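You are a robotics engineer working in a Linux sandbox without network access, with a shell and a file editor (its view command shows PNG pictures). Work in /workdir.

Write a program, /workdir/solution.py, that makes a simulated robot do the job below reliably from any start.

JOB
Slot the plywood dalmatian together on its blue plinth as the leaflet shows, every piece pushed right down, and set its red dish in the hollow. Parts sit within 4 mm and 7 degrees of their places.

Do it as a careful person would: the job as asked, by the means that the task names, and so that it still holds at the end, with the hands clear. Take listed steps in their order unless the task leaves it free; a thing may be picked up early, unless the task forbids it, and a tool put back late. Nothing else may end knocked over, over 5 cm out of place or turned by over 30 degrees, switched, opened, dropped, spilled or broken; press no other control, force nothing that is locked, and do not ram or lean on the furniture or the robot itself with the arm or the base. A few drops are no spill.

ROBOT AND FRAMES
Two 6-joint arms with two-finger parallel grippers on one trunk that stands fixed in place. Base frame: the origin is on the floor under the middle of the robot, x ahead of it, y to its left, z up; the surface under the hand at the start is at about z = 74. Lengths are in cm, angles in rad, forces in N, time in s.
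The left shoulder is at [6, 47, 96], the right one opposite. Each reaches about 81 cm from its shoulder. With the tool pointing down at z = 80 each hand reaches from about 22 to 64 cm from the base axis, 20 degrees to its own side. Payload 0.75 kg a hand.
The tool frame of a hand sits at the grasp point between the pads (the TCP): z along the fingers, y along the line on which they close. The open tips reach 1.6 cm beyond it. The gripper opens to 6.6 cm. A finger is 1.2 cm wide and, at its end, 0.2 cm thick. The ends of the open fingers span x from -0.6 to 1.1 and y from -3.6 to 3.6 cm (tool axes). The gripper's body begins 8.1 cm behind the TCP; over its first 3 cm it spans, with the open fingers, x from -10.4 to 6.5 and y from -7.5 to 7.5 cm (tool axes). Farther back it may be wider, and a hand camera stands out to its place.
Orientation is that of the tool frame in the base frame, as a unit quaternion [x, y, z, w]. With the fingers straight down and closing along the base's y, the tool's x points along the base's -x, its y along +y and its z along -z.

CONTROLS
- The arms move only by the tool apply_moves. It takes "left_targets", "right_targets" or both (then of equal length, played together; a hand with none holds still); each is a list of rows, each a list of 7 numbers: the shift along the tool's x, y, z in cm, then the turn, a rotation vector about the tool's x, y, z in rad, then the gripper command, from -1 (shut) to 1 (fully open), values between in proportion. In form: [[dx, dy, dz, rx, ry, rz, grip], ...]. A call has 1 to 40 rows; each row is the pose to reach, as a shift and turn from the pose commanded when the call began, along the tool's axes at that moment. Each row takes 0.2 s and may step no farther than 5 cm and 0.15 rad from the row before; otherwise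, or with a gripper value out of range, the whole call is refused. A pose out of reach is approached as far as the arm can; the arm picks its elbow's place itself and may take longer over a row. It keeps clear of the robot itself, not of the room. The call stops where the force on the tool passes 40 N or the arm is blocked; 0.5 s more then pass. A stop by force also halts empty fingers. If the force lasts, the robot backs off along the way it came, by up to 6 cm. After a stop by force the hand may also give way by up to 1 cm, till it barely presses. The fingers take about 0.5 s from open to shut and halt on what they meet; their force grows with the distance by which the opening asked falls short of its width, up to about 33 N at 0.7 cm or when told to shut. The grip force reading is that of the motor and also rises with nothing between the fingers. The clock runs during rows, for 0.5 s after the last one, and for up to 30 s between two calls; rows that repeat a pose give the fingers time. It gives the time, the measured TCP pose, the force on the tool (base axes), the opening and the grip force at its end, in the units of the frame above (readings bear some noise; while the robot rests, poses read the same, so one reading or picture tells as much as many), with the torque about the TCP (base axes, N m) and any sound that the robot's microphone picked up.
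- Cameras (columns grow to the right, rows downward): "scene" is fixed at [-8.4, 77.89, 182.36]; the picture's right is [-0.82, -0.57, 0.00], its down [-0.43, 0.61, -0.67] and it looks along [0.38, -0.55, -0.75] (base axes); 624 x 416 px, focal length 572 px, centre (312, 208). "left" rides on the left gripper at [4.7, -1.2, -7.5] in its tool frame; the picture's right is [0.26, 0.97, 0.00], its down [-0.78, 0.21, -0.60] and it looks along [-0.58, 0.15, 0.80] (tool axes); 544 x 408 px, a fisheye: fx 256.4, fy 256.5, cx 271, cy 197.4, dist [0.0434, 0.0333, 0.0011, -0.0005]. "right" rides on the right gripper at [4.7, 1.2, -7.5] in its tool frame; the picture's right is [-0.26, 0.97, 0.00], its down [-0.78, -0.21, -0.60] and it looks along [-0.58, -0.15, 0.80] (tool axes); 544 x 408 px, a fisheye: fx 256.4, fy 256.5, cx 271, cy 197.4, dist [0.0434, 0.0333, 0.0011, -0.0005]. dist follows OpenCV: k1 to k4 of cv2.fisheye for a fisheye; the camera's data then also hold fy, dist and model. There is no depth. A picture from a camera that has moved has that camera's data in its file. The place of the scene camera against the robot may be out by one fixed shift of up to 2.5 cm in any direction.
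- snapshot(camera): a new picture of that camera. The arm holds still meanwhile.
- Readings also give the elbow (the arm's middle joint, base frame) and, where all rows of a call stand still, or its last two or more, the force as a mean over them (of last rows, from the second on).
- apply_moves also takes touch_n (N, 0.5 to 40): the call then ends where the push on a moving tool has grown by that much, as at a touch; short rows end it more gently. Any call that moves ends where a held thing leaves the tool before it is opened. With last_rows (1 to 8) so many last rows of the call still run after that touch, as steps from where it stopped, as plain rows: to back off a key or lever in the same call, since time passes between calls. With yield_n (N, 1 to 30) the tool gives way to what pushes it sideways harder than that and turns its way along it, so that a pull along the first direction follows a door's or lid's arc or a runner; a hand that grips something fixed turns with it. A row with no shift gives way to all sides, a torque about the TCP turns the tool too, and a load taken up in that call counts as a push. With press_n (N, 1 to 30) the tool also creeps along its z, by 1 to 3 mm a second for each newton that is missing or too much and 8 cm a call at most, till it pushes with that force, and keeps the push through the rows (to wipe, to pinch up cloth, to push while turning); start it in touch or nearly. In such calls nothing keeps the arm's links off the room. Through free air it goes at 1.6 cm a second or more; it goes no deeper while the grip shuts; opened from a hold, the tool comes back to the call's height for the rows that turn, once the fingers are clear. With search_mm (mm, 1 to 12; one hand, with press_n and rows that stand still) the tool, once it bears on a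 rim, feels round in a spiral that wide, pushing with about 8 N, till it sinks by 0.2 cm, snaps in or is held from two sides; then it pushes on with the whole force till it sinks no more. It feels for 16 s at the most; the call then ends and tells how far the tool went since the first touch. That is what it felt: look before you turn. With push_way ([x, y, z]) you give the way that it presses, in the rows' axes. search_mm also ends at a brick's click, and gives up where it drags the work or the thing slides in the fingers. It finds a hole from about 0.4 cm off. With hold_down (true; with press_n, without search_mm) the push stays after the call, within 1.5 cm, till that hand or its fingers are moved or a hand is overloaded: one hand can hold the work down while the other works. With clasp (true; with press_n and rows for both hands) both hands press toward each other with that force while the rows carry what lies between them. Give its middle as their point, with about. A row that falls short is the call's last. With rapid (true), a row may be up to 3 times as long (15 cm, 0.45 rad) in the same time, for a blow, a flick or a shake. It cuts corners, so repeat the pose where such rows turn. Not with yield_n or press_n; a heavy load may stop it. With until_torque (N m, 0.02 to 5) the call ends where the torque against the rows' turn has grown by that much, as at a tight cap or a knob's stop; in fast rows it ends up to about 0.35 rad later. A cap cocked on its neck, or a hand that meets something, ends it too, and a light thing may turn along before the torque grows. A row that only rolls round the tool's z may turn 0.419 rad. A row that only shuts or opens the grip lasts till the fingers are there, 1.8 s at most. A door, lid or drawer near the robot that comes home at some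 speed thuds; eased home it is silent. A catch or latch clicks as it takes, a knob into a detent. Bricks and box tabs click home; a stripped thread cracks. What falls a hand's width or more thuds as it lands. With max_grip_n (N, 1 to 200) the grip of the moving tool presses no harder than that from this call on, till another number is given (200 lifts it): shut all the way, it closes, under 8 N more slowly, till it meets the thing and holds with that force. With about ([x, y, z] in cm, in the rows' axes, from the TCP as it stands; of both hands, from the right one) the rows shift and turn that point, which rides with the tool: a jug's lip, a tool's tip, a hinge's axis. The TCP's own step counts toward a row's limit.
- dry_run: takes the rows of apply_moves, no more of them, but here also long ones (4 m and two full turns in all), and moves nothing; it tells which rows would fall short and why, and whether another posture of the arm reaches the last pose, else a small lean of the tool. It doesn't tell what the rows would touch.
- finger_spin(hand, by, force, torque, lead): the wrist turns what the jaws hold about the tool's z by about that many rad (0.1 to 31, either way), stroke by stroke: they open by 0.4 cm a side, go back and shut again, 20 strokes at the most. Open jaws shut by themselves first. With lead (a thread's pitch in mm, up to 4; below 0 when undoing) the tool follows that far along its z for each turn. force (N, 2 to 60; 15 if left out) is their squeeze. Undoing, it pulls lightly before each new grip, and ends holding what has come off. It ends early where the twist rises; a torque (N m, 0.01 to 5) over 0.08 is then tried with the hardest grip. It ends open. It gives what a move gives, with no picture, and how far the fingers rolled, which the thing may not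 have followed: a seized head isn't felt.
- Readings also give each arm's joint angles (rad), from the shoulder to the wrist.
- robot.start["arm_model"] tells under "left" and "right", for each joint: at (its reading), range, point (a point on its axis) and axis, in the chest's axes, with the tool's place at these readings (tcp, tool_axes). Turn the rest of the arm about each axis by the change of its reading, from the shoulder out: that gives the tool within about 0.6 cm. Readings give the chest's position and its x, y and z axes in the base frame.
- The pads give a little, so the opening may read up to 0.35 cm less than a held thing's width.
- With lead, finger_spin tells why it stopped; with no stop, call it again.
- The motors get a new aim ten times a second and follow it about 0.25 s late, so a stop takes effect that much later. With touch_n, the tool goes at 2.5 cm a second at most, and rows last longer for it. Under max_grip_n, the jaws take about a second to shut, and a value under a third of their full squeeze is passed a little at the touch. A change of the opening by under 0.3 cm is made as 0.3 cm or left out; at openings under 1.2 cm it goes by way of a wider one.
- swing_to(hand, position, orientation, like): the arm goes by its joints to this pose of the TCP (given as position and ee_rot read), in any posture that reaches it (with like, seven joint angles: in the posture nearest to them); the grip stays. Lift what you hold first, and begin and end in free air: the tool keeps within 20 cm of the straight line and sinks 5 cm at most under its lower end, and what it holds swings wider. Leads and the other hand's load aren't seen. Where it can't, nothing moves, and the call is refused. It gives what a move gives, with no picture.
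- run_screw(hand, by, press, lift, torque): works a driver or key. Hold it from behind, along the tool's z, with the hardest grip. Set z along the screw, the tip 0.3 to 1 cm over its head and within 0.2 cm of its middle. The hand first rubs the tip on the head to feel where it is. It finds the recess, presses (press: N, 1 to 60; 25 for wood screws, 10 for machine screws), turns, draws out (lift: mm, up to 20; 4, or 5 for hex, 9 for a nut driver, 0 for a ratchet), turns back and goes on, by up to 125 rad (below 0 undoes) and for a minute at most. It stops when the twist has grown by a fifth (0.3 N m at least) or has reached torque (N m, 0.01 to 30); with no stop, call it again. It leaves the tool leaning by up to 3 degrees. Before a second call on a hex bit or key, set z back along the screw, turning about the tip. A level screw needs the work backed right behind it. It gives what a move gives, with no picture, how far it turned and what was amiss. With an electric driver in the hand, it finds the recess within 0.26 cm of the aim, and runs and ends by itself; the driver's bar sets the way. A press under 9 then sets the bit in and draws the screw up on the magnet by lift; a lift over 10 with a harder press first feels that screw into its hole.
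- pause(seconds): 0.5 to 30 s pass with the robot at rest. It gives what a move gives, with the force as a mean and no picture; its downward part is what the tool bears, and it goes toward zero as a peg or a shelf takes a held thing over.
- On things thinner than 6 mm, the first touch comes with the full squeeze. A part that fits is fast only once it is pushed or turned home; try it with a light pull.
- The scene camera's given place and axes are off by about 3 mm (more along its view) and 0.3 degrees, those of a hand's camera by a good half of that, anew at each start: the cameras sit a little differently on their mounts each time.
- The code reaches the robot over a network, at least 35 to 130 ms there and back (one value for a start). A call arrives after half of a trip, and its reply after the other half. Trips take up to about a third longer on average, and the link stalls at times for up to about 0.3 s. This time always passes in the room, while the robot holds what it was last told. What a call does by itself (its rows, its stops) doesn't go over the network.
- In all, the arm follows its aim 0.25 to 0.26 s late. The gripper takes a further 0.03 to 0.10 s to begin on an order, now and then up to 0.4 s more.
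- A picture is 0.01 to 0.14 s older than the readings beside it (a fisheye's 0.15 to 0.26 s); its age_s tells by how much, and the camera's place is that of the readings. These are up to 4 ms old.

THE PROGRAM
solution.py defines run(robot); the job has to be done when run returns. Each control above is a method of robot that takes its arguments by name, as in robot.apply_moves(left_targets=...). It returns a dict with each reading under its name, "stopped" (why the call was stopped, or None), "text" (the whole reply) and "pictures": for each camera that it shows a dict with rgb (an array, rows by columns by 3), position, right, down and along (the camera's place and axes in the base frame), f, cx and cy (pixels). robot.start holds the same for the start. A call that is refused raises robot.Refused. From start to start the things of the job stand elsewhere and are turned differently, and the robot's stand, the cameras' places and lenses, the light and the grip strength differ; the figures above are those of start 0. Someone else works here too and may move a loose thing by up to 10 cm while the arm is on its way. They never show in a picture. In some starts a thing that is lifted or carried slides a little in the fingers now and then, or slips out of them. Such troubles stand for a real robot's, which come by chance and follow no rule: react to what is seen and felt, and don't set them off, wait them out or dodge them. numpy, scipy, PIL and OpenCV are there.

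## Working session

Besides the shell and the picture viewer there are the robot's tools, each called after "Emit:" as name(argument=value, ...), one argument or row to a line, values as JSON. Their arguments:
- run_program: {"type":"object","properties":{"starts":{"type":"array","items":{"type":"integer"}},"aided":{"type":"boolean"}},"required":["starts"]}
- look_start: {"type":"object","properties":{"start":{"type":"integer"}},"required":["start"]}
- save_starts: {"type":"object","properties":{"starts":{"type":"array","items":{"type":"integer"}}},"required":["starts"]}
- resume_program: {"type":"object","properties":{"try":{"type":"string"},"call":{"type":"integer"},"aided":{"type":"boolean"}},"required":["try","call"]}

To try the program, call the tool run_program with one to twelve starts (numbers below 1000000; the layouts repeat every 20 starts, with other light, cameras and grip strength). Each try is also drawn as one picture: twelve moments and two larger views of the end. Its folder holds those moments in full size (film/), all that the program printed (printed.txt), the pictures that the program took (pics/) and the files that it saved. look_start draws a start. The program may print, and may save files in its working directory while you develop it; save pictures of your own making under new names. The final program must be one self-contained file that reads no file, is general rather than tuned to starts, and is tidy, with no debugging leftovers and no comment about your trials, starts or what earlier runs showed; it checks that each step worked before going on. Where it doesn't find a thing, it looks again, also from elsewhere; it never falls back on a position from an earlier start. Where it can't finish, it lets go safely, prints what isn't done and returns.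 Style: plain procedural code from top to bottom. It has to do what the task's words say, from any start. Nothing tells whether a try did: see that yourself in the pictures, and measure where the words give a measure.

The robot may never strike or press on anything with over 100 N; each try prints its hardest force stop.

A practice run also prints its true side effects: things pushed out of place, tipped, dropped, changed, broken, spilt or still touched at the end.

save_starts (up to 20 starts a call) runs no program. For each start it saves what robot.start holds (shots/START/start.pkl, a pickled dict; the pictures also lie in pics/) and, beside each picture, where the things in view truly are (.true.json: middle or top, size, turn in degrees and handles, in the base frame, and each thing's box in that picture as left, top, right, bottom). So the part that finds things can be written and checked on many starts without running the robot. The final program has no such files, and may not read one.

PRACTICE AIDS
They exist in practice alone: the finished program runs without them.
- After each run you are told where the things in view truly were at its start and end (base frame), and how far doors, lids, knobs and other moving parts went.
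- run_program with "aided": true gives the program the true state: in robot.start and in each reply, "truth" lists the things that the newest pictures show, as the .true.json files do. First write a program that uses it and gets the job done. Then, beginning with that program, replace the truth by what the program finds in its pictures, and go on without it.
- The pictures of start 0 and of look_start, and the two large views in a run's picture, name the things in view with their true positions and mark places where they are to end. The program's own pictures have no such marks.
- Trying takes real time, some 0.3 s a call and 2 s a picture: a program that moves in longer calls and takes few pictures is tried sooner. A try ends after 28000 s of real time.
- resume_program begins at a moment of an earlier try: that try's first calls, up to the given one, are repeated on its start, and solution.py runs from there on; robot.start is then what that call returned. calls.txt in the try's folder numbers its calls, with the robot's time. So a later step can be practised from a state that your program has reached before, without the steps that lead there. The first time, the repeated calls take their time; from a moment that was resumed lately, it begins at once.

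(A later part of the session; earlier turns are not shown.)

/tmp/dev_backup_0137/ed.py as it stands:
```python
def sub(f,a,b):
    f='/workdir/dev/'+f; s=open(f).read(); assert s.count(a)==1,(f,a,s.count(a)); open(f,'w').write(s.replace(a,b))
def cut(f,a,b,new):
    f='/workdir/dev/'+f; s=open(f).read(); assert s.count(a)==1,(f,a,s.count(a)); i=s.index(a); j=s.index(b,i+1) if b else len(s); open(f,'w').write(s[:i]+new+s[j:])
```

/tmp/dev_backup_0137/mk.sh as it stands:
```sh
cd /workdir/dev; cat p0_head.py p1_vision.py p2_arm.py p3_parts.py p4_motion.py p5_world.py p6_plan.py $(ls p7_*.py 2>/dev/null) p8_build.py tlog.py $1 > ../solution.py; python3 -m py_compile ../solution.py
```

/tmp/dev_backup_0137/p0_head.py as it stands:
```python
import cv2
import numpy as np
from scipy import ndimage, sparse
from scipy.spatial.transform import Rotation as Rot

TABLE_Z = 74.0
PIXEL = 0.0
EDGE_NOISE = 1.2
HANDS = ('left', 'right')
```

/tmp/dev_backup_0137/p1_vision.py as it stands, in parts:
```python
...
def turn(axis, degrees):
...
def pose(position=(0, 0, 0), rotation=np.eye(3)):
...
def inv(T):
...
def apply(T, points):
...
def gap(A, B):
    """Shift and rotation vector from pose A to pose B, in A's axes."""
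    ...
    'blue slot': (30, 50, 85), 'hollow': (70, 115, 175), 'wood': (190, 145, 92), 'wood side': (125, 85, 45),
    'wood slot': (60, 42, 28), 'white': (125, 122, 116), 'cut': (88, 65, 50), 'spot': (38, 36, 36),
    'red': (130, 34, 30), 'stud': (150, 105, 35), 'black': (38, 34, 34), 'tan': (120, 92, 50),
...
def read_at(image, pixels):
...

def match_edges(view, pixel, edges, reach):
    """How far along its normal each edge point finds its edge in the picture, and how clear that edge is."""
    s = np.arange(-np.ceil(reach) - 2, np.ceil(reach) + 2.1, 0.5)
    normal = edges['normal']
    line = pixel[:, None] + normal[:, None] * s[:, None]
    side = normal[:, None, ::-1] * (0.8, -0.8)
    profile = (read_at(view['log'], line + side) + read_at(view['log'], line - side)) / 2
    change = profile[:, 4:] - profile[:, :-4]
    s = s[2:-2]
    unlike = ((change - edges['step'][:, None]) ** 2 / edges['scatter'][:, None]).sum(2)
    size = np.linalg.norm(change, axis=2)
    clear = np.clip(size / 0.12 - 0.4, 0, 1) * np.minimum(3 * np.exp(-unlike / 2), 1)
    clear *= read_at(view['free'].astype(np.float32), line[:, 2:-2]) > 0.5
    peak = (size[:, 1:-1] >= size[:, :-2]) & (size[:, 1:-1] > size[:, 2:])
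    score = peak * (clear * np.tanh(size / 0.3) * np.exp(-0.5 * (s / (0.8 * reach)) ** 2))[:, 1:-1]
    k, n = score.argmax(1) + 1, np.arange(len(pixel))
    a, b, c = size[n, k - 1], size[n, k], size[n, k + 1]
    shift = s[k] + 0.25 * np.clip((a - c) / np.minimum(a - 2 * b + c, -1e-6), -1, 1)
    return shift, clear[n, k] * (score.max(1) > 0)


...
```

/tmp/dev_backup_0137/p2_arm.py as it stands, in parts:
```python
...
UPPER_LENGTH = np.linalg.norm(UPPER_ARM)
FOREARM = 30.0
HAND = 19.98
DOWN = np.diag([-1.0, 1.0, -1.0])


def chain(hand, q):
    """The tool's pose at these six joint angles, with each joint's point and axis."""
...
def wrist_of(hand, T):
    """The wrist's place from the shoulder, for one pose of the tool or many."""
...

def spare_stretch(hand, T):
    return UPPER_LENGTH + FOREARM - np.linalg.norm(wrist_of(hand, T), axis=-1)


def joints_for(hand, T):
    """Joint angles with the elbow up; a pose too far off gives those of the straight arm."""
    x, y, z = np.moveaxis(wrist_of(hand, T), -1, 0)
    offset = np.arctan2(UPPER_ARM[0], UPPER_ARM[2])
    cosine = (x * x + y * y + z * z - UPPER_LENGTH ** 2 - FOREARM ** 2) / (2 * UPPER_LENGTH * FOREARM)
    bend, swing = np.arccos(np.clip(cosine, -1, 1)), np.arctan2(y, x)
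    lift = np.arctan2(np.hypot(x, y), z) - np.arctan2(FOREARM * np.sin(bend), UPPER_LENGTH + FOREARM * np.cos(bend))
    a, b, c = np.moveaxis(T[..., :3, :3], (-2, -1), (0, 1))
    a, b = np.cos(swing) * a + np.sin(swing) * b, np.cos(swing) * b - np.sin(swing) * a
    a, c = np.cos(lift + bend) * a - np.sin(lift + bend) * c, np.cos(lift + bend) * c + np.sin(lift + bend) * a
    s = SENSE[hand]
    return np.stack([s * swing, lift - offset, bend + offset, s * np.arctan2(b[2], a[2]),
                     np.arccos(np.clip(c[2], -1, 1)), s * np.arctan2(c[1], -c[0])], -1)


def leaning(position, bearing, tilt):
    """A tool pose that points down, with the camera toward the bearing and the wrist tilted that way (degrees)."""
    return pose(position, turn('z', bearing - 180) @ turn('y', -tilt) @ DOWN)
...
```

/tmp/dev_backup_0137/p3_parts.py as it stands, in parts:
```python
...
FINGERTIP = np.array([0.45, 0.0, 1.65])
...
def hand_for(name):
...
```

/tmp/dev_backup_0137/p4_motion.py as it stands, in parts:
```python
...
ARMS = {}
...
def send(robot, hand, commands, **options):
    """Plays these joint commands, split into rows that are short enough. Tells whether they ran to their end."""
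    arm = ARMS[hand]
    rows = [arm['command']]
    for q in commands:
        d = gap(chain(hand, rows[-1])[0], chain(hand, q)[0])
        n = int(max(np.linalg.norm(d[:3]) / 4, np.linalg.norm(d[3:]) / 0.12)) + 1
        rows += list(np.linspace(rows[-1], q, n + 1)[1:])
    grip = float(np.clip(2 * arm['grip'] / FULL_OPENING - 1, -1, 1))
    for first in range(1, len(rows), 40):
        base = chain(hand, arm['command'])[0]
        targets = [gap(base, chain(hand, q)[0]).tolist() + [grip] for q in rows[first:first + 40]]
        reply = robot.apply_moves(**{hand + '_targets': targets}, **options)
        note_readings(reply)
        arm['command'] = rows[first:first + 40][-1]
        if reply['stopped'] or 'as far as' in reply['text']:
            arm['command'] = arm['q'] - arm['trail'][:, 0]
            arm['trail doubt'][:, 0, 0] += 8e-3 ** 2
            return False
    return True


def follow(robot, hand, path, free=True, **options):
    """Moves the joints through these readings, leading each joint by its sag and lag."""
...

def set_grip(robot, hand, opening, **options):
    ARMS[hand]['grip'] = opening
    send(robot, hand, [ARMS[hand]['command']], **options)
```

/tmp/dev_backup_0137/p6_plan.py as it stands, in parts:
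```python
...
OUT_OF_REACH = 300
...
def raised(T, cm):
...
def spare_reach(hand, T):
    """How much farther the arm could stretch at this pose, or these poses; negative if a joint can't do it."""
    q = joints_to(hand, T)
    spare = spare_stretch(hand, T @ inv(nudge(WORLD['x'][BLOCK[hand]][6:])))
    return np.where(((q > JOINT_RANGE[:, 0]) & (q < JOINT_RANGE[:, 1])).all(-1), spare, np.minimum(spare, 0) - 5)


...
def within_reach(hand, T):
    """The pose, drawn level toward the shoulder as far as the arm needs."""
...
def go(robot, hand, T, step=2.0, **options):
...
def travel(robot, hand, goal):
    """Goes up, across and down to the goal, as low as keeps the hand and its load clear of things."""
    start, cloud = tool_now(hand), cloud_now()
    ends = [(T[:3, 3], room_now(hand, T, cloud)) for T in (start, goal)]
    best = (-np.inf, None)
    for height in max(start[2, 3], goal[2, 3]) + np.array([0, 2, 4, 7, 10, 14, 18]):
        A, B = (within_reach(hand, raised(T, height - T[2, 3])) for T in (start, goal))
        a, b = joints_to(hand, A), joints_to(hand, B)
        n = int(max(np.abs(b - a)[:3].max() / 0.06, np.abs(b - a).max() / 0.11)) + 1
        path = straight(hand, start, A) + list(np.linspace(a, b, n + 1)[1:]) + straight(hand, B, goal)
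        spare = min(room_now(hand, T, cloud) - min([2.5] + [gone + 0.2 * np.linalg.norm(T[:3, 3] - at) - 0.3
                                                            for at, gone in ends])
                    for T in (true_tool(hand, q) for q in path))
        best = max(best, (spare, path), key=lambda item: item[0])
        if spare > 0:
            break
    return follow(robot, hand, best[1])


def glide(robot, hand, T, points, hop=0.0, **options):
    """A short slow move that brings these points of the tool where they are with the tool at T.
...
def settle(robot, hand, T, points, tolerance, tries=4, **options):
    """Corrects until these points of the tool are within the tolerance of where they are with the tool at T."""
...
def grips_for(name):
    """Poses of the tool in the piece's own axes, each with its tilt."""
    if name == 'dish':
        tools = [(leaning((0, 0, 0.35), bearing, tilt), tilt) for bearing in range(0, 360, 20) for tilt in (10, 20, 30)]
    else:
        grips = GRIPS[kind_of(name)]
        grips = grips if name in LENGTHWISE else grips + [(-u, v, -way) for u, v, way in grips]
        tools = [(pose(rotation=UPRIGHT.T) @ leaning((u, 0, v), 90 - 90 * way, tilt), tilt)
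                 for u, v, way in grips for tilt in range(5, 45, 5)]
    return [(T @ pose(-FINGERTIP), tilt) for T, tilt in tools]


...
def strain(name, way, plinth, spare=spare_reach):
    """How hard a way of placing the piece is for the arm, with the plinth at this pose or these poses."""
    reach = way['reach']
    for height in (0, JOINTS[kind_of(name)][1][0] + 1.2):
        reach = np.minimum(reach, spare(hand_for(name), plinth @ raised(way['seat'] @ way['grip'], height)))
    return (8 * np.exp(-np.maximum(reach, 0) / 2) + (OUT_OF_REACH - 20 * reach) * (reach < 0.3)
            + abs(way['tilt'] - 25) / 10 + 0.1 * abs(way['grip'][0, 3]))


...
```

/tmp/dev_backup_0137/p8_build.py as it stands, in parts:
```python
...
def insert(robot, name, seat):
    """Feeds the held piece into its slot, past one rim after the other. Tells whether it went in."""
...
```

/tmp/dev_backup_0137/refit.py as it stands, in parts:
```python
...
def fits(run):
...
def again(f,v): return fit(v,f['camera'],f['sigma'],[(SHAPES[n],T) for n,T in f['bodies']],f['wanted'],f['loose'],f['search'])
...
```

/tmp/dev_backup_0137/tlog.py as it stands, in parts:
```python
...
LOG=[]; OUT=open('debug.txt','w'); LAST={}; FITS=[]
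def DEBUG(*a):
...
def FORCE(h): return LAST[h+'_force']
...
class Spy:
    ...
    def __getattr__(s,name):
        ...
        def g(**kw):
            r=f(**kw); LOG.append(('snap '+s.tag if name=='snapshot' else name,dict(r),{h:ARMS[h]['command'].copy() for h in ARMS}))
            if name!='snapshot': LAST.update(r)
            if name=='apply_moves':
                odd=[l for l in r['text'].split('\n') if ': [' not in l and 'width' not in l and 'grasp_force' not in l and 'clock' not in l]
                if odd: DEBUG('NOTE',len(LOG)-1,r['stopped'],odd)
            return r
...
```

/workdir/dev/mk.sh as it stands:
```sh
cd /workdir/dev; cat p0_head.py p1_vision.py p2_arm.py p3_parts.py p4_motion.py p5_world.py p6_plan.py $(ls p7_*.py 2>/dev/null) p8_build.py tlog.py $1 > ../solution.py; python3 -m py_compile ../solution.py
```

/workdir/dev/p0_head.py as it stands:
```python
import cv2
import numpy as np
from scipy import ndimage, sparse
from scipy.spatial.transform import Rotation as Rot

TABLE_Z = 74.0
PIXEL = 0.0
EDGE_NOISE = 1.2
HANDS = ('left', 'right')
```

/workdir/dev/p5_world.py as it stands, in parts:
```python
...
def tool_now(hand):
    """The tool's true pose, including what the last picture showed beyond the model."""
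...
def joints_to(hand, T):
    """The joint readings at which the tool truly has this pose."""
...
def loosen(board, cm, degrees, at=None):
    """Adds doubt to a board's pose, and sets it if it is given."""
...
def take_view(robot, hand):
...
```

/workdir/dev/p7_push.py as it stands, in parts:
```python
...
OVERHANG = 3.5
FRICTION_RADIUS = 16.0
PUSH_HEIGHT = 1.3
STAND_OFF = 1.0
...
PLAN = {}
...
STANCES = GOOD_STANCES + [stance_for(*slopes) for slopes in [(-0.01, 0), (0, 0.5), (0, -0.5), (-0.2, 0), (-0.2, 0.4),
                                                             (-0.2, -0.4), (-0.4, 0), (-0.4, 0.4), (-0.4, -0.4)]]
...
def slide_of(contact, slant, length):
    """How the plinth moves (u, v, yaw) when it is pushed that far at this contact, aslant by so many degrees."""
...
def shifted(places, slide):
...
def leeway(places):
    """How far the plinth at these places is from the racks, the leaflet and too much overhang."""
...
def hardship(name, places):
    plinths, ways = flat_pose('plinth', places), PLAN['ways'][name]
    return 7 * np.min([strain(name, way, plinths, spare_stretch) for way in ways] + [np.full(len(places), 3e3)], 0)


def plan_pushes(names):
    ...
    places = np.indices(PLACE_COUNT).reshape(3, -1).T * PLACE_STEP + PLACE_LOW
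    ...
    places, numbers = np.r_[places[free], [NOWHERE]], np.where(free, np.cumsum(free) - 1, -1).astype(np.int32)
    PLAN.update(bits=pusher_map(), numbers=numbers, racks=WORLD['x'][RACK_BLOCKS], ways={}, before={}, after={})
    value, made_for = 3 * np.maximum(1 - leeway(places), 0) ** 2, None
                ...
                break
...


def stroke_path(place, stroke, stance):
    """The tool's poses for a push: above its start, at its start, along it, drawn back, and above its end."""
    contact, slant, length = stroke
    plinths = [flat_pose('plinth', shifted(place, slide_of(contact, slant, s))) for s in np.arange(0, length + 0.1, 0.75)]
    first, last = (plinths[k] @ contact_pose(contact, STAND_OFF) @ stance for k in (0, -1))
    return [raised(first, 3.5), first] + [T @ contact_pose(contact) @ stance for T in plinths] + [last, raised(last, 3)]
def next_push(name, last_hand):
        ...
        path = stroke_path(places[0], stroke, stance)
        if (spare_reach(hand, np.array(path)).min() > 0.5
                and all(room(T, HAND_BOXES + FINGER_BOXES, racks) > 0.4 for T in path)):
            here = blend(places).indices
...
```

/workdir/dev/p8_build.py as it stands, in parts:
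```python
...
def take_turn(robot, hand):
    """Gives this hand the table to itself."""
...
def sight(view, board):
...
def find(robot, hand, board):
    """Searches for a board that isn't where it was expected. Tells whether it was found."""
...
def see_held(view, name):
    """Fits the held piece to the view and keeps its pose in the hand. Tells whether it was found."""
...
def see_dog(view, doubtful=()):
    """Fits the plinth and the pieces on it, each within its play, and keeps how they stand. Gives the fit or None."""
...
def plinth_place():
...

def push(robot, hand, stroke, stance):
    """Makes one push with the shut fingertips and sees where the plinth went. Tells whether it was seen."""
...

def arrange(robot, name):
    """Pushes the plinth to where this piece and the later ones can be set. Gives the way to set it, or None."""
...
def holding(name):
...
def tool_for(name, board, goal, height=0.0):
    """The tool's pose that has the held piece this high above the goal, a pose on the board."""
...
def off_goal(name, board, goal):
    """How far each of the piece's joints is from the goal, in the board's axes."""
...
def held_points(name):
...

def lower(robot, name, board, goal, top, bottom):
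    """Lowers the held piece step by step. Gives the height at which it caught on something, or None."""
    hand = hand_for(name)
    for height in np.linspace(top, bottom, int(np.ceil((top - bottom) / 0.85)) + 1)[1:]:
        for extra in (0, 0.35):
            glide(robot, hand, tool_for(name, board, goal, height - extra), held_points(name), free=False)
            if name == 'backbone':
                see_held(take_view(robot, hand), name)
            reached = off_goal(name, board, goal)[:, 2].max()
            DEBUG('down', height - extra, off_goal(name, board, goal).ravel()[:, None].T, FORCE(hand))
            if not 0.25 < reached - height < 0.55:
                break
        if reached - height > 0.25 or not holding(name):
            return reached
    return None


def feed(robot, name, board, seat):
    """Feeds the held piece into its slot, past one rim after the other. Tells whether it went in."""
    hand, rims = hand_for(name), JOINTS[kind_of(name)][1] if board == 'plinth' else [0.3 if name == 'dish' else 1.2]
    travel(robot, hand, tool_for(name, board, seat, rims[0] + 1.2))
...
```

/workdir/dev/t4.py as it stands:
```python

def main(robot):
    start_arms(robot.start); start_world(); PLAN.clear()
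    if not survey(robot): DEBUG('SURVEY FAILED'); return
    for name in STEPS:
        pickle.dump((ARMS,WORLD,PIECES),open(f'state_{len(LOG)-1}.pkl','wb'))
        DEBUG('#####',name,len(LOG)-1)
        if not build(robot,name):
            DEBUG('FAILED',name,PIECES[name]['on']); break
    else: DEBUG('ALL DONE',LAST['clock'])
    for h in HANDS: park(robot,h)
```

View /tmp/x.png

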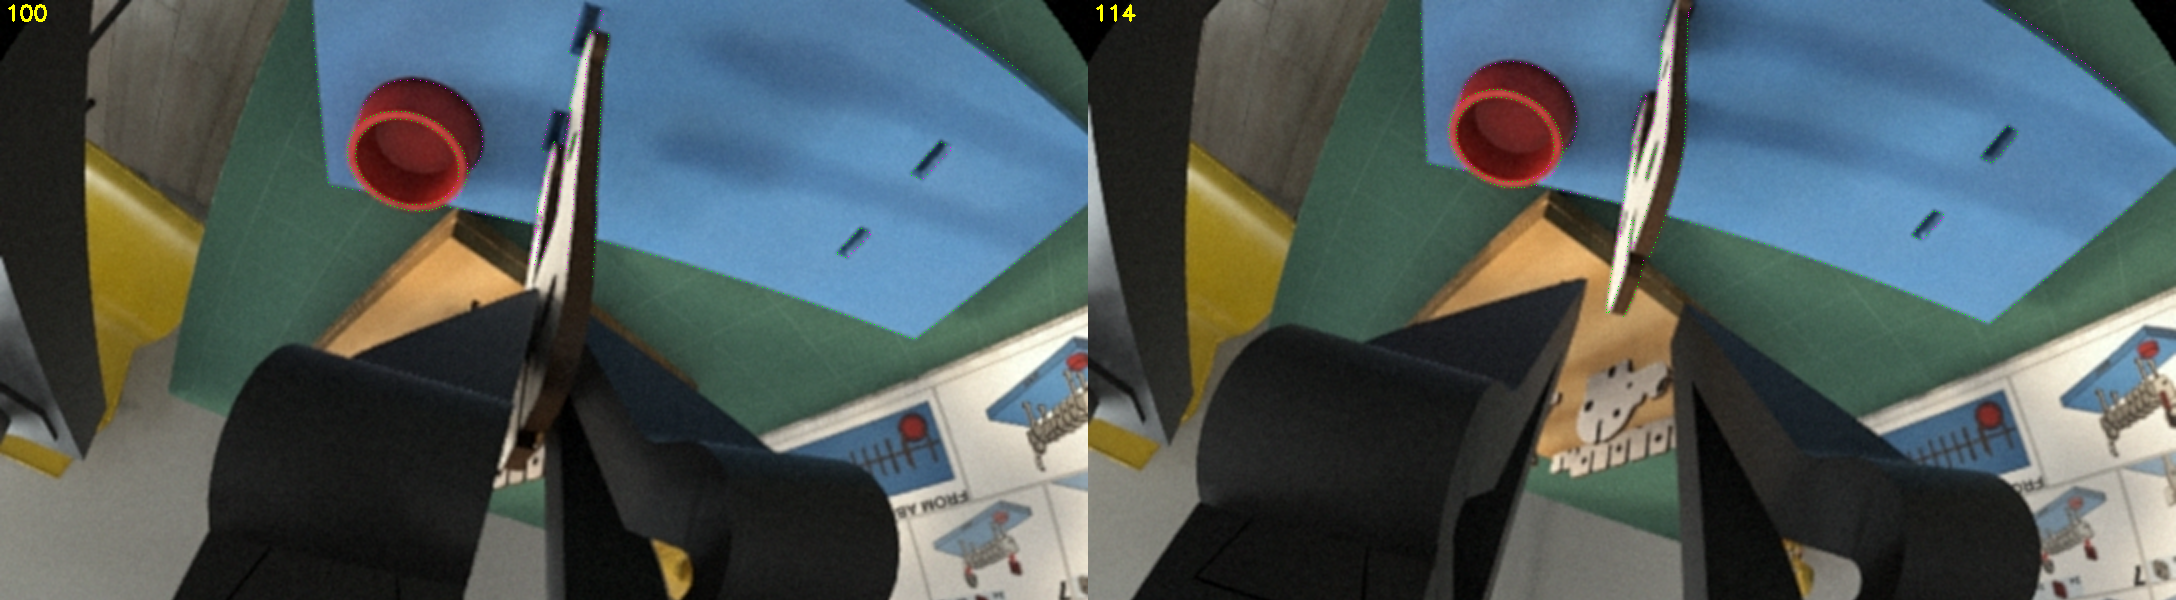

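```bash
cd /workdir && cat dev/reshow.py dev/refit.py; C="(240,0,340,170)" python3 dev/reshow.py 016_start5 7 100 114
```

```text
# usage: reshow.py RUN ZOOM idx... : fits again and draws
import sys,os
if os.path.exists('/tmp/x.png'): os.remove('/tmp/x.png')
from refit import *
W=[int(a) for a in sys.argv[3:]]; G={}
for f,v in fits(sys.argv[1]):
    if f['i'] in W:
        r=again(f,v); G.setdefault(f['i'],[]).append((v,r)); print(f['i'],' '.join(f"{f['bodies'][k][0][:7]} {int(r['hits'][k])}/{int(r['count'][k])}" for k in f['wanted']))
ims=[]
for i in W:
    im=overlay(G[i][0][0],{k:np.concatenate([r[k] for v,r in G[i] if k in r]) for k in ('pixel','hit')},float(sys.argv[2]),rot=False,crop=eval(os.environ.get('C','(0,0,544,300)'))); cv2.putText(im,str(i),(5,20),0,.7,(255,255,0),2); ims.append(im)
montage(ims,min(len(ims),2 if len(ims)<=4 else 3))
# usage: refit.py RUN... : runs the recorded fits again with the present code
exec(open('/workdir/dev/off.py').read())
import collections
names=list(COLOURS)
def fits(run):
    L=pickle.load(open(f'/workdir/runs/{run}/log.pkl','rb')); F=pickle.load(open(f'/workdir/runs/{run}/fits.pkl','rb')); seen=set()
    for f in F:
        key=(f['i'],tuple(f['wanted']))
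        if key in seen or f['pixel'] is None: continue
        seen.add(key)
        v=make_view(list(L[f['i']][1]['pictures'].values())[0],f['mount'],f['opening']); v['pivot']=f['pivot']
        yield f,v
def again(f,v): return fit(v,f['camera'],f['sigma'],[(SHAPES[n],T) for n,T in f['bodies']],f['wanted'],f['loose'],f['search'])
if __name__=='__main__':
  D=collections.defaultdict(list); S=collections.defaultdict(list)
  for run in sys.argv[1:]:
    for f,v in fits(run):
        r=again(f,v)
        if 'edges' not in r: continue
        w=f['wanted']; sh=r['hits'][w].sum()/r['count'][w].sum(); S[f['bodies'][w[0]][0]].append((round(float(sh),2),int(r['count'][w].sum()),run[4:],f['i']))
        if sh<.5: continue
        e=r['edges']; ch=read_at(v['log'],(r['pixel'][:,None]+e['normal'][:,None]*np.array([-1,1])[:,None]))
        for l,h,c,wo in zip(e['label'],r['hit'],ch,e['worth']):
            if l[0]>l[1]: l=l[::-1]; c=c[::-1]
            D[(l[0],l[1])].append((wo,h,*(c[1]-c[0])))
  for k,x in sorted(D.items(),key=lambda i:-len(i[1]))[:40]:
    x=np.array(x); print(f'{names[k[0]]:10s}{names[k[1]]:10s}{len(x):6d}',round(x[:,0].mean(),2),round(np.average(x[:,1],weights=x[:,0]),2),'exp',(LOG_COLOURS[k[1]]-LOG_COLOURS[k[0]])*SHARPNESS,'obs',np.median(x[:,2:],0),'sd',x[:,2:].std(0))
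  for k,x in S.items(): print(k,len(x),np.median([a[0] for a in x]),sorted(x)[:4])
100 front l 87/189
100 plinth 189/252 dish 126/138
114 plinth 207/240 front l 120/202 dish 121/139
```

View /tmp/x.png

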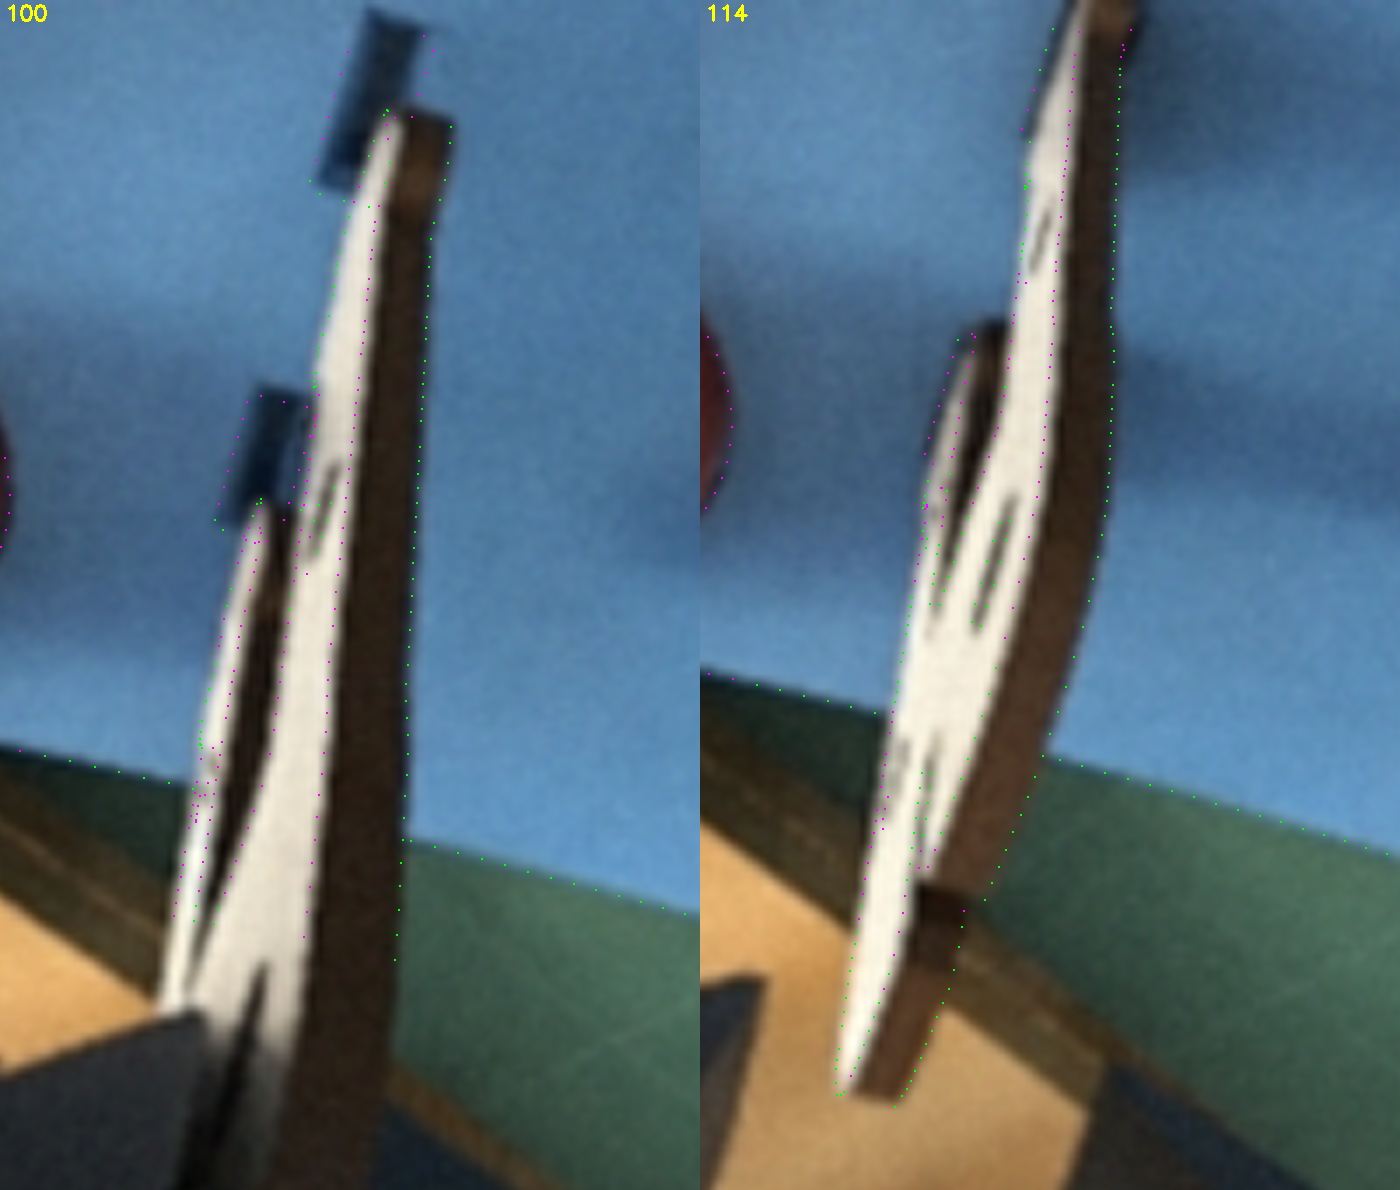

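```bash
cd /workdir && cat > /tmp/d.py <<'E'
import sys; sys.path.insert(0,'/workdir/dev')
from refit import *
for run in ('016_start5','016_start11','016_start15','015_start25','015_start23'):
    X=[]
    for n,(f,v) in enumerate(fits(run)):
        if run in('016_start11','016_start15','015_start25') and n%4: continue
        r=again(f,v); w=f['wanted']
        if 'edges' not in r or r['hits'][w].sum()/r['count'][w].sum()<.45: continue
        e=dict(r['edges']); e['scatter']=e['scatter']*[9,1.5,1.5]
        sh,cl=match_edges(v,r['pixel'],e,2.5)
        p=r['pixel']+e['normal']*sh[:,None]
        ch=read_at(v['log'],(p[:,None]+e['normal'][:,None]*np.array([-1,1])[:,None])); b=ch[:,1,0]-ch[:,0,0]
        k=(cl>.5)&(e['worth']>.3)
        X.append(np.c_[np.abs(b),sh*np.sign(b)][k])
    X=np.concatenate(X); print(run,len(X),[(lo,int(m.sum()),round(float(np.median(X[m,1])),2)) for lo in np.arange(0,1.6,.2).round(1) if (m:=(X[:,0]>lo)&(X[:,0]<lo+.2)).sum()>20])
E
python3 /tmp/d.py
```

```text
016_start5 13601 [(np.float64(0.0), 2196, -0.01), (np.float64(0.2), 4190, -0.02), (np.float64(0.4), 3830, -0.03), (np.float64(0.6), 2052, -0.09), (np.float64(0.8), 590, -0.26), (np.float64(1.0), 361, -0.84), (np.float64(1.2), 240, -1.15), (np.float64(1.4), 128, -1.2)]
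016_start11 6370 [(np.float64(0.0), 880, 0.01), (np.float64(0.2), 1374, 0.03), (np.float64(0.4), 1930, -0.02), (np.float64(0.6), 1452, 0.01), (np.float64(0.8), 486, -0.09), (np.float64(1.0), 150, -0.27), (np.float64(1.2), 80, -0.46)]
016_start15 13392 [(np.float64(0.0), 2016, 0.08), (np.float64(0.2), 4275, 0.03), (np.float64(0.4), 3740, 0.01), (np.float64(0.6), 2198, -0.01), (np.float64(0.8), 753, -0.06), (np.float64(1.0), 327, -0.22), (np.float64(1.2), 76, -0.06)]
015_start25 18542 [(np.float64(0.0), 3296, -0.06), (np.float64(0.2), 4102, -0.07), (np.float64(0.4), 4401, -0.07), (np.float64(0.6), 2940, -0.2), (np.float64(0.8), 2106, -0.39), (np.float64(1.0), 1295, -0.48), (np.float64(1.2), 345, -0.47), (np.float64(1.4), 49, -0.54)]
015_start23 7335 [(np.float64(0.0), 1049, 0.01), (np.float64(0.2), 1745, -0.02), (np.float64(0.4), 2517, -0.04), (np.float64(0.6), 1497, -0.09), (np.float64(0.8), 431, -0.17), (np.float64(1.0), 87, -0.49)]
```

```bash
cd /workdir && cat > dev/stat.py.txt <<'E'
E
rm dev/stat.py.txt; cat > dev/refit2.py <<'E'
import sys; sys.path.insert(0,'/workdir/dev')
from refit import *
for run in sys.argv[1:]:
    S=collections.defaultdict(list)
    for n,(f,v) in enumerate(fits(run)):
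        if run in('016_start11','016_start15','015_start25') and n%3: continue
        r=again(f,v)
        if 'edges' not in r: continue
        w=f['wanted']; sh=r['hits'][w].sum()/r['count'][w].sum(); S[f['bodies'][w[0]][0]].append(round(float(sh),2))
        if len(w)>1 and sh>.55:
            for k in w[1:]:
                if r['count'][k]>25: S['pieces'].append(round(float(r['hits'][k]/r['count'][k]),2))
    print(run,{k:(len(x),*np.percentile(x,[0,10,50]).round(2).tolist()) for k,x in S.items()})
E
R="016_start5 015_start25 015_start23"; python3 dev/refit2.py $R; python3 - <<'E'
import sys; sys.path.insert(0,'/workdir/dev')
from ed import *
sub('p1_vision.py','''    unlike = ((change - edges['step'][:, None]) ** 2 / edges['scatter'][:, None]).sum(2)
''','''    unlike = ((muted(change) - muted(edges['step'][:, None])) ** 2 / edges['scatter'][:, None]).sum(2)
''')
sub('p1_vision.py','''    return shift, clear[n, k]''','''    shift += BLOOM * change[n, k, 0] * np.abs(change[n, k, 0])
    return shift, clear[n, k]''')
sub('p1_vision.py','''def match_edges(''','''def muted(step):
    """A step in colour with its brightness capped, as a face in the light may be far brighter than usual."""
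    return np.concatenate([0.8 * np.tanh(step[..., :1] / 0.8), step[..., 1:]], -1)


def match_edges(''')
sub('p0_head.py','EDGE_NOISE = 1.2\n','EDGE_NOISE = 1.2\nBLOOM = 0.45\n')
sub('p1_vision.py',"'white': (125, 122, 116)","'white': (145, 141, 134)")
E
python3 dev/refit2.py $R
```

```text
016_start5 {'rack': (10, 0.25, 0.25, 0.76), 'pieces': (39, 0.47, 0.57, 0.81), 'plinth': (29, 0.68, 0.75, 0.84), 'dish': (4, 0.71, 0.71, 0.72), 'front legs': (3, 0.46, 0.47, 0.51)}
015_start25 {'rack': (6, 0.19, 0.24, 0.82), 'plinth': (26, 0.83, 0.86, 0.9), 'pieces': (179, 0.28, 0.75, 0.93), 'front legs': (1, 0.9, 0.9, 0.9), 'hind legs': (2, 0.93, 0.93, 0.94), 'backbone': (3, 0.86, 0.87, 0.89), 'large rib': (5, 0.75, 0.78, 0.94), 'small rib': (2, 0.79, 0.81, 0.88), 'collar': (1, 0.96, 0.96, 0.96), 'rump': (1, 0.97, 0.97, 0.97), 'head': (1, 0.92, 0.92, 0.92), 'bone': (1, 0.88, 0.88, 0.88), 'ears': (1, 0.93, 0.93, 0.93)}
015_start23 {'rack': (10, 0.18, 0.34, 0.81), 'pieces': (37, 0.45, 0.61, 0.79), 'plinth': (7, 0.81, 0.82, 0.83)}
016_start5 {'rack': (10, 0.25, 0.26, 0.77), 'pieces': (39, 0.47, 0.64, 0.87), 'plinth': (29, 0.7, 0.76, 0.88), 'dish': (4, 0.7, 0.7, 0.72), 'front legs': (3, 0.91, 0.92, 0.94)}
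015_start25 {'rack': (6, 0.26, 0.28, 0.84), 'plinth': (26, 0.83, 0.88, 0.93), 'pieces': (181, 0.28, 0.73, 0.95), 'front legs': (1, 0.96, 0.96, 0.96), 'hind legs': (2, 0.97, 0.97, 0.97), 'backbone': (3, 0.96, 0.96, 0.96), 'large rib': (5, 0.8, 0.84, 0.95), 'small rib': (2, 0.83, 0.85, 0.92), 'collar': (1, 0.93, 0.93, 0.93), 'rump': (1, 0.97, 0.97, 0.97), 'head': (1, 0.91, 0.91, 0.91), 'bone': (1, 0.9, 0.9, 0.9), 'ears': (1, 0.97, 0.97, 0.97)}
015_start23 {'rack': (10, 0.22, 0.33, 0.84), 'pieces': (37, 0.46, 0.61, 0.81), 'plinth': (7, 0.83, 0.84, 0.9)}
```

```bash
cd /workdir && python3 - <<'E'
import sys; sys.path.insert(0,'/workdir/dev')
from ed import *
cut('p2_arm.py','def spare_stretch','def joints_for','''def spare_stretch(hand, T):
    """How much farther the wrist could go, with the upper arm leaning no more than it may."""
    x, y, z = np.moveaxis(wrist_of(hand, T), -1, 0)
    out = np.hypot(x, y)
    lean = np.minimum(np.arctan2(out, z), GREATEST_LEAN)
    return FOREARM - np.hypot(out - UPPER_LENGTH * np.sin(lean), z - UPPER_LENGTH * np.cos(lean))


def off_body(T):
    """The hand's distance from the robot's platform and from the feet of its arms."""
    x, y, z = np.moveaxis(T[..., :3, :] @ np.c_[HAND_BALLS[:, :3], np.ones(len(HAND_BALLS))].T, -2, 0)
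    platform = np.maximum(x - 17.8, 0) ** 2 + np.maximum(z - 82.6, 0) ** 2
    feet = np.maximum(np.hypot(x - 6, np.abs(y) - 47) - 9.5, 0) ** 2 + np.maximum(z - 104, 0) ** 2
    return (np.sqrt(np.minimum(platform, feet)) - HAND_BALLS[:, 3]).min(-1)


def spare_room(hand, T):
    return np.minimum(spare_stretch(hand, T), 4 * (off_body(T) - 1.2))


''')
sub('p2_arm.py',"DOWN = np.diag([-1.0, 1.0, -1.0])\n","""GREATEST_LEAN = 1.37
DOWN = np.diag([-1.0, 1.0, -1.0])
HAND_BALLS = np.array([(4.8, 0, -8, 1.2)] + [(x, side * y, z, radius) for side in (1, -1) for x, y, z, radius in [
    (0, 3.9, -1.7, 1.3), (0, 3.4, -4.7, 2.7), (0, 4.2, -8.5, 3.3), (-7.9, 2.6, -10.2, 2.2)]])
""")
sub('p6_plan.py',"spare = spare_stretch(hand, T @ inv(","spare = spare_room(hand, T @ inv(")
sub('p6_plan.py',"(8 * np.exp(-np.maximum(reach, 0) / 2) + (OUT_OF_REACH - 20 * reach) * (reach < 0.3)","(12 * np.exp(-np.maximum(reach, 0) / 2) + (OUT_OF_REACH - 20 * np.minimum(reach, 0)) * (reach < 0.5)")
sub('p7_push.py',"strain(name, way, plinths, spare_stretch)","strain(name, way, plinths, spare_room)")
sub('p7_push.py',"FRICTION_RADIUS = 16.0\nPUSH_HEIGHT = 1.3","FRICTION_RADIUS = 12.8\nPUSH_HEIGHT = 1.5")
sub('p4_motion.py',"""            arm['command'] = arm['q'] - arm['trail'][:, 0]
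            arm['trail doubt'][:, 0, 0] += 8e-3 ** 2
""","""            arm['command'], arm['trail'][:, 0] = arm['q'].copy(), 0
            arm['trail doubt'][:, 0, 0] += 12e-3 ** 2
""")
sub('p4_motion.py',"def set_grip",'''def drive(robot, hand, q):
    """Goes on to these joint readings against a load, by adding to the command what is still missing."""
    arm = ARMS[hand]
    return send(robot, hand, [arm['command'] + q - arm['q']] * 2)


def wound_up(hand):
    """How far the command lies beyond where the tool has got to."""
    arm = ARMS[hand]
    return np.linalg.norm(gap(arm['read'], chain(hand, arm['command'] + arm['trail'][:, 0])[0])[:3])


def set_grip''')
sub('p6_plan.py',"""    return follow(robot, hand, best[1])
""","""    arrived = follow(robot, hand, best[1])
    if arrived and np.linalg.norm(gap(goal, tool_now(hand))[:3]) > 1.2:
        go(robot, hand, goal)
    return np.linalg.norm(gap(goal, tool_now(hand))[:3]) < 1.5
""")
cut('p8_build.py','def push(robot','def arrange','''def shove(robot, hand, poses):
    """Drives the fingertips through these poses. Tells whether they got to the last."""
    for T in poses + poses[-1:] * 2:
        if T is poses[-1] and np.linalg.norm(apply(T, FINGERTIP) - apply(tool_now(hand), FINGERTIP)) < 0.3:
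            return True
        if not drive(robot, hand, joints_to(hand, T)) or wound_up(hand) > 5.5:
            return False
        DEBUG('   shove', apply(tool_now(hand), FINGERTIP) - apply(T, FINGERTIP), wound_up(hand), FORCE(hand))
    return True


def push(robot, hand, stroke, stance):
    """Makes one push with the shut fingertips and sees where the plinth went. Tells whether it was seen."""
    take_turn(robot, hand)
    planned, ARMS[hand]['grip'] = plinth_place(), 0
    travel(robot, hand, stroke_path(planned, stroke, stance)[0])
    if not see_dog(take_view(robot, hand)):
        if not find(robot, hand, 'plinth'):
            return False
        if np.abs((plinth_place() - planned) * (1, 1, 15)).max() > 1.5:
            return True
        take_turn(robot, hand)
        travel(robot, hand, stroke_path(plinth_place(), stroke, stance)[0])
    before = plinth_place()
    above, start, *along, back, clear = stroke_path(before, stroke, stance)
    if go(robot, hand, start, 1.0):
        settle(robot, hand, start, [FINGERTIP], 0.3, 3)
    if np.linalg.norm(apply(start, FINGERTIP) - apply(tool_now(hand), FINGERTIP)) < 0.9:
        shove(robot, hand, along)
        done = np.argmin([np.linalg.norm(gap(T, tool_now(hand))[:3]) for T in along]) / (len(along) - 1) * stroke[2]
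        loosen('plinth', 0.2 + 0.06 * done, 1 + 0.6 * done, shifted(before, slide_of(*stroke[:2], done)))
    off = pose(back[:3, 3] - along[-1][:3, 3]) @ tool_now(hand)
    follow(robot, hand, [joints_to(hand, T) for T in (tool_now(hand), off, raised(off, 3))], free=False)
    travel(robot, hand, within_reach(hand, raised(off, 12)))
    seen = sight(take_view(robot, hand), 'plinth') or find(robot, hand, 'plinth')
    moved = np.linalg.norm((plinth_place() - before)[:2]) > 0.3 * stroke[2]
    PLAN['barred'] = [] if moved else PLAN['barred'] + [(hand, stroke[0])]
    DEBUG('PUSH', len(LOG) - 1, hand, stroke, [k for k, s in enumerate(STANCES) if s is stance], before * (1, 1, 57.3), slide_of(*stroke) * (1, 1, 57.3), np.r_[turn('z', -57.3 * before[2])[:2, :2] @ (plinth_place() - before)[:2], 57.3 * (plinth_place() - before)[2]], leeway(plinth_place()[None]))
    return seen


''')
sub('p7_push.py',"ways={}, before={}, after={})","ways={}, before={}, after={},\n                barred=[])")
sub('p7_push.py',"        if (spare_reach(hand, np.array(path)).min() > 0.5\n","        if ((hand, stroke[0]) not in PLAN['barred'] and spare_reach(hand, np.array(path)).min() > 0.5\n")
sub('p7_push.py',"for s in np.arange(0, length + 0.1, 0.75)]","\n               for s in np.linspace(0, length, round(length) + 1)]")
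sub('p7_push.py',"slide_of(contact, slant, s))) \n","slide_of(contact, slant, s)))\n")
cut('p8_build.py','def lower(robot','def feed','''def lower(robot, name, board, goal, top, bottom):
    """Lowers the held piece step by step. Gives the height at which it caught on something, or None."""
    hand, reached = hand_for(name), top
    for height in np.linspace(top, bottom, int(np.ceil((top - bottom) / 0.85)) + 1)[1:]:
        for attempt in range(3):
            before = reached
            target = min(height, reached - 0.9) if attempt else height
            glide(robot, hand, tool_for(name, board, goal, target), held_points(name), free=False)
            if name == 'backbone':
                see_held(take_view(robot, hand), name)
            reached = off_goal(name, board, goal)[:, 2].max()
            DEBUG('down', target, off_goal(name, board, goal).ravel()[:, None].T, FORCE(hand))
            if reached < height + 0.25 or (attempt and reached > before - 0.2):
                break
        if reached > height + 0.25 or not holding(name):
            return reached
    return None


''')
E
time python3 dev/simpush.py $(seq 0 19)
```

```text
0 12+7s [116.] lee 3.0 0.9 6 r4.5 r9 l4.5 l12 r3 [tail]l6 [37.06 -3.97 -3.22] [('backbone', 5.0), ('tail', 5.2), ('rump', 6.1)]
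1 11+6s [99.] lee 1.9 0.7 4 l6 l6 l9 l6 [33.77  0.15  6.73] [('tail', 3.6), ('backbone', 4.6), ('head', 5.1)]
2 13+7s [147.] lee 3.0 1.3 6 r3 l9 r9 l9 r1.5 [tail]l9 [43.97 -8.97 12.75] [('backbone', 3.8), ('tail', 4.4), ('head', 6.0)]
3 11+7s [57.] lee 1.2 0.9 3 l4.5 r6 l4.5 [32.97 -2.09 26.61] [('tail', 5.7), ('backbone', 8.9), ('ears', 9.0)]
4 14+6s [133.] lee 2.2 0.3 4 r3 l9 l6 l6 [36.1  -2.37  8.61] [('backbone', 3.6), ('tail', 4.4), ('head', 5.3)]
5 13+7s [73.] lee 3.8 1.2 2 l6 [tail]l6 [36.99 -4.64 -7.97] [('tail', 4.7), ('backbone', 5.5), ('head', 6.7)]
6 14+7s [115.] lee 4.4 0.7 3 r9 l12 l3 [  29.17    3.74 -272.32] [('tail', 2.5), ('ears', 4.0), ('backbone', 4.9)]
7 14+7s [85.] lee 2.3 0.5 3 l9 r4.5 [tail]l6 [37.57 -6.65  8.95] [('head', 5.2), ('tail', 5.4), ('ears', 6.0)]
8 13+6s [81.] lee 3.2 1.3 2 r9 l9 [32.94  1.39 32.84] [('tail', 2.8), ('backbone', 5.0), ('head', 6.2)]
9 14+7s [80.] lee 1.6 1.4 3 r6 l12 l3 [33.44  0.5  14.69] [('tail', 3.4), ('head', 5.2), ('backbone', 5.6)]
10 12+6s [123.] lee 3.4 0.4 3 l3 l6 l3 [36.24  0.15  5.38] [('tail', 2.3), ('backbone', 4.6), ('rump', 5.5)]
11 13+7s [200.] lee 2.2 0.4 4 l9 l1.5 l3 l3 [  35.87    3.04 -178.68] [('head', 2.1), ('dish', 2.6), ('bone', 2.6)]
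12 13+10s [367.] lee 3.2 -0.6 16 r1.5 r6 l4.5 r1.5 l6 l9 l3 r1.5 r1.5 [front legs]r9 [collar]l1.5 l6 l4.5 [rump]r12 [tail]l9 l4.5 [ 37.8   -8.49 -88.94] [('backbone', 0.9), ('rump', 3.4), ('hind legs', 3.5)]
13 12+6s [80.] lee 2.8 1.3 4 r6 l3 l9 l6 [32.31 -1.62 11.37] [('tail', 5.7), ('backbone', 6.5), ('head', 7.5)]
14 11+7s [81.] lee 4.2 0.7 3 l9 r4.5 [tail]l6 [36.43 -2.54 -1.87] [('backbone', 4.3), ('tail', 4.4), ('head', 6.2)]
15 13+7s [140.] lee 2.8 -0.3 6 l4.5 l4.5 l12 l6 r1.5 l1.5 [32.41  3.43  8.2 ] [('tail', 1.4), ('backbone', 4.2), ('head', 4.9)]
16 15+8s [153.] lee 3.6 0.9 7 r6 r1.5 l9 l9 l1.5 r9 [tail]l12 [42.41 -8.45 19.7 ] [('backbone', 3.4), ('tail', 5.1), ('head', 6.7)]
17 15+7s [222.] lee 2.4 0.6 8 r3 r9 r1.5 l4.5 l12 r1.5 l9 r1.5 [  33.26    1.89 -274.07] [('tail', 2.3), ('ears', 2.8), ('backbone', 3.1)]
18 13+7s [79.] lee 2.1 0.9 5 l6 l1.5 l9 l3 l4.5 [32.25 -1.39  6.29] [('tail', 5.6), ('backbone', 6.2), ('head', 7.1)]
19 14+7s [257.] lee 2.2 0.3 7 r4.5 l6 l6 l3 l3 l1.5 l1.5 [41.2  -1.11  8.  ] [('tail', 0.5), ('backbone', 1.1), ('head', 4.3)]
real	6m39.698s
user	6m39.171s
sys	0m0.404s
```

```bash
cd /workdir && python3 - <<'E'
import sys; sys.path.insert(0,'/workdir/dev')
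from ed import *
sub('p6_plan.py',"for tilt in range(5, 45, 5)]","for tilt in range(5, 55, 5)]")
sub('tlog.py',"and 'clock' not in l]","and 'clock' not in l and 'stops so far' not in l]")
E
sh dev/mk.sh t4.py; cat > dev/sum.sh <<'E'
for d in /workdir/runs/$1_*; do echo "--- $d"; grep -E "${2:-=====|MISS|None|NOTE|Error|PUSH|FIND|FOUND|LOST|PUT|FAILED|STRAI|DONE}" $d/debug.txt | sed 's/np.float64//g' | cut -c1-${W:-190} | head -${N:-70}; done
E
```

```text
(no output)
```

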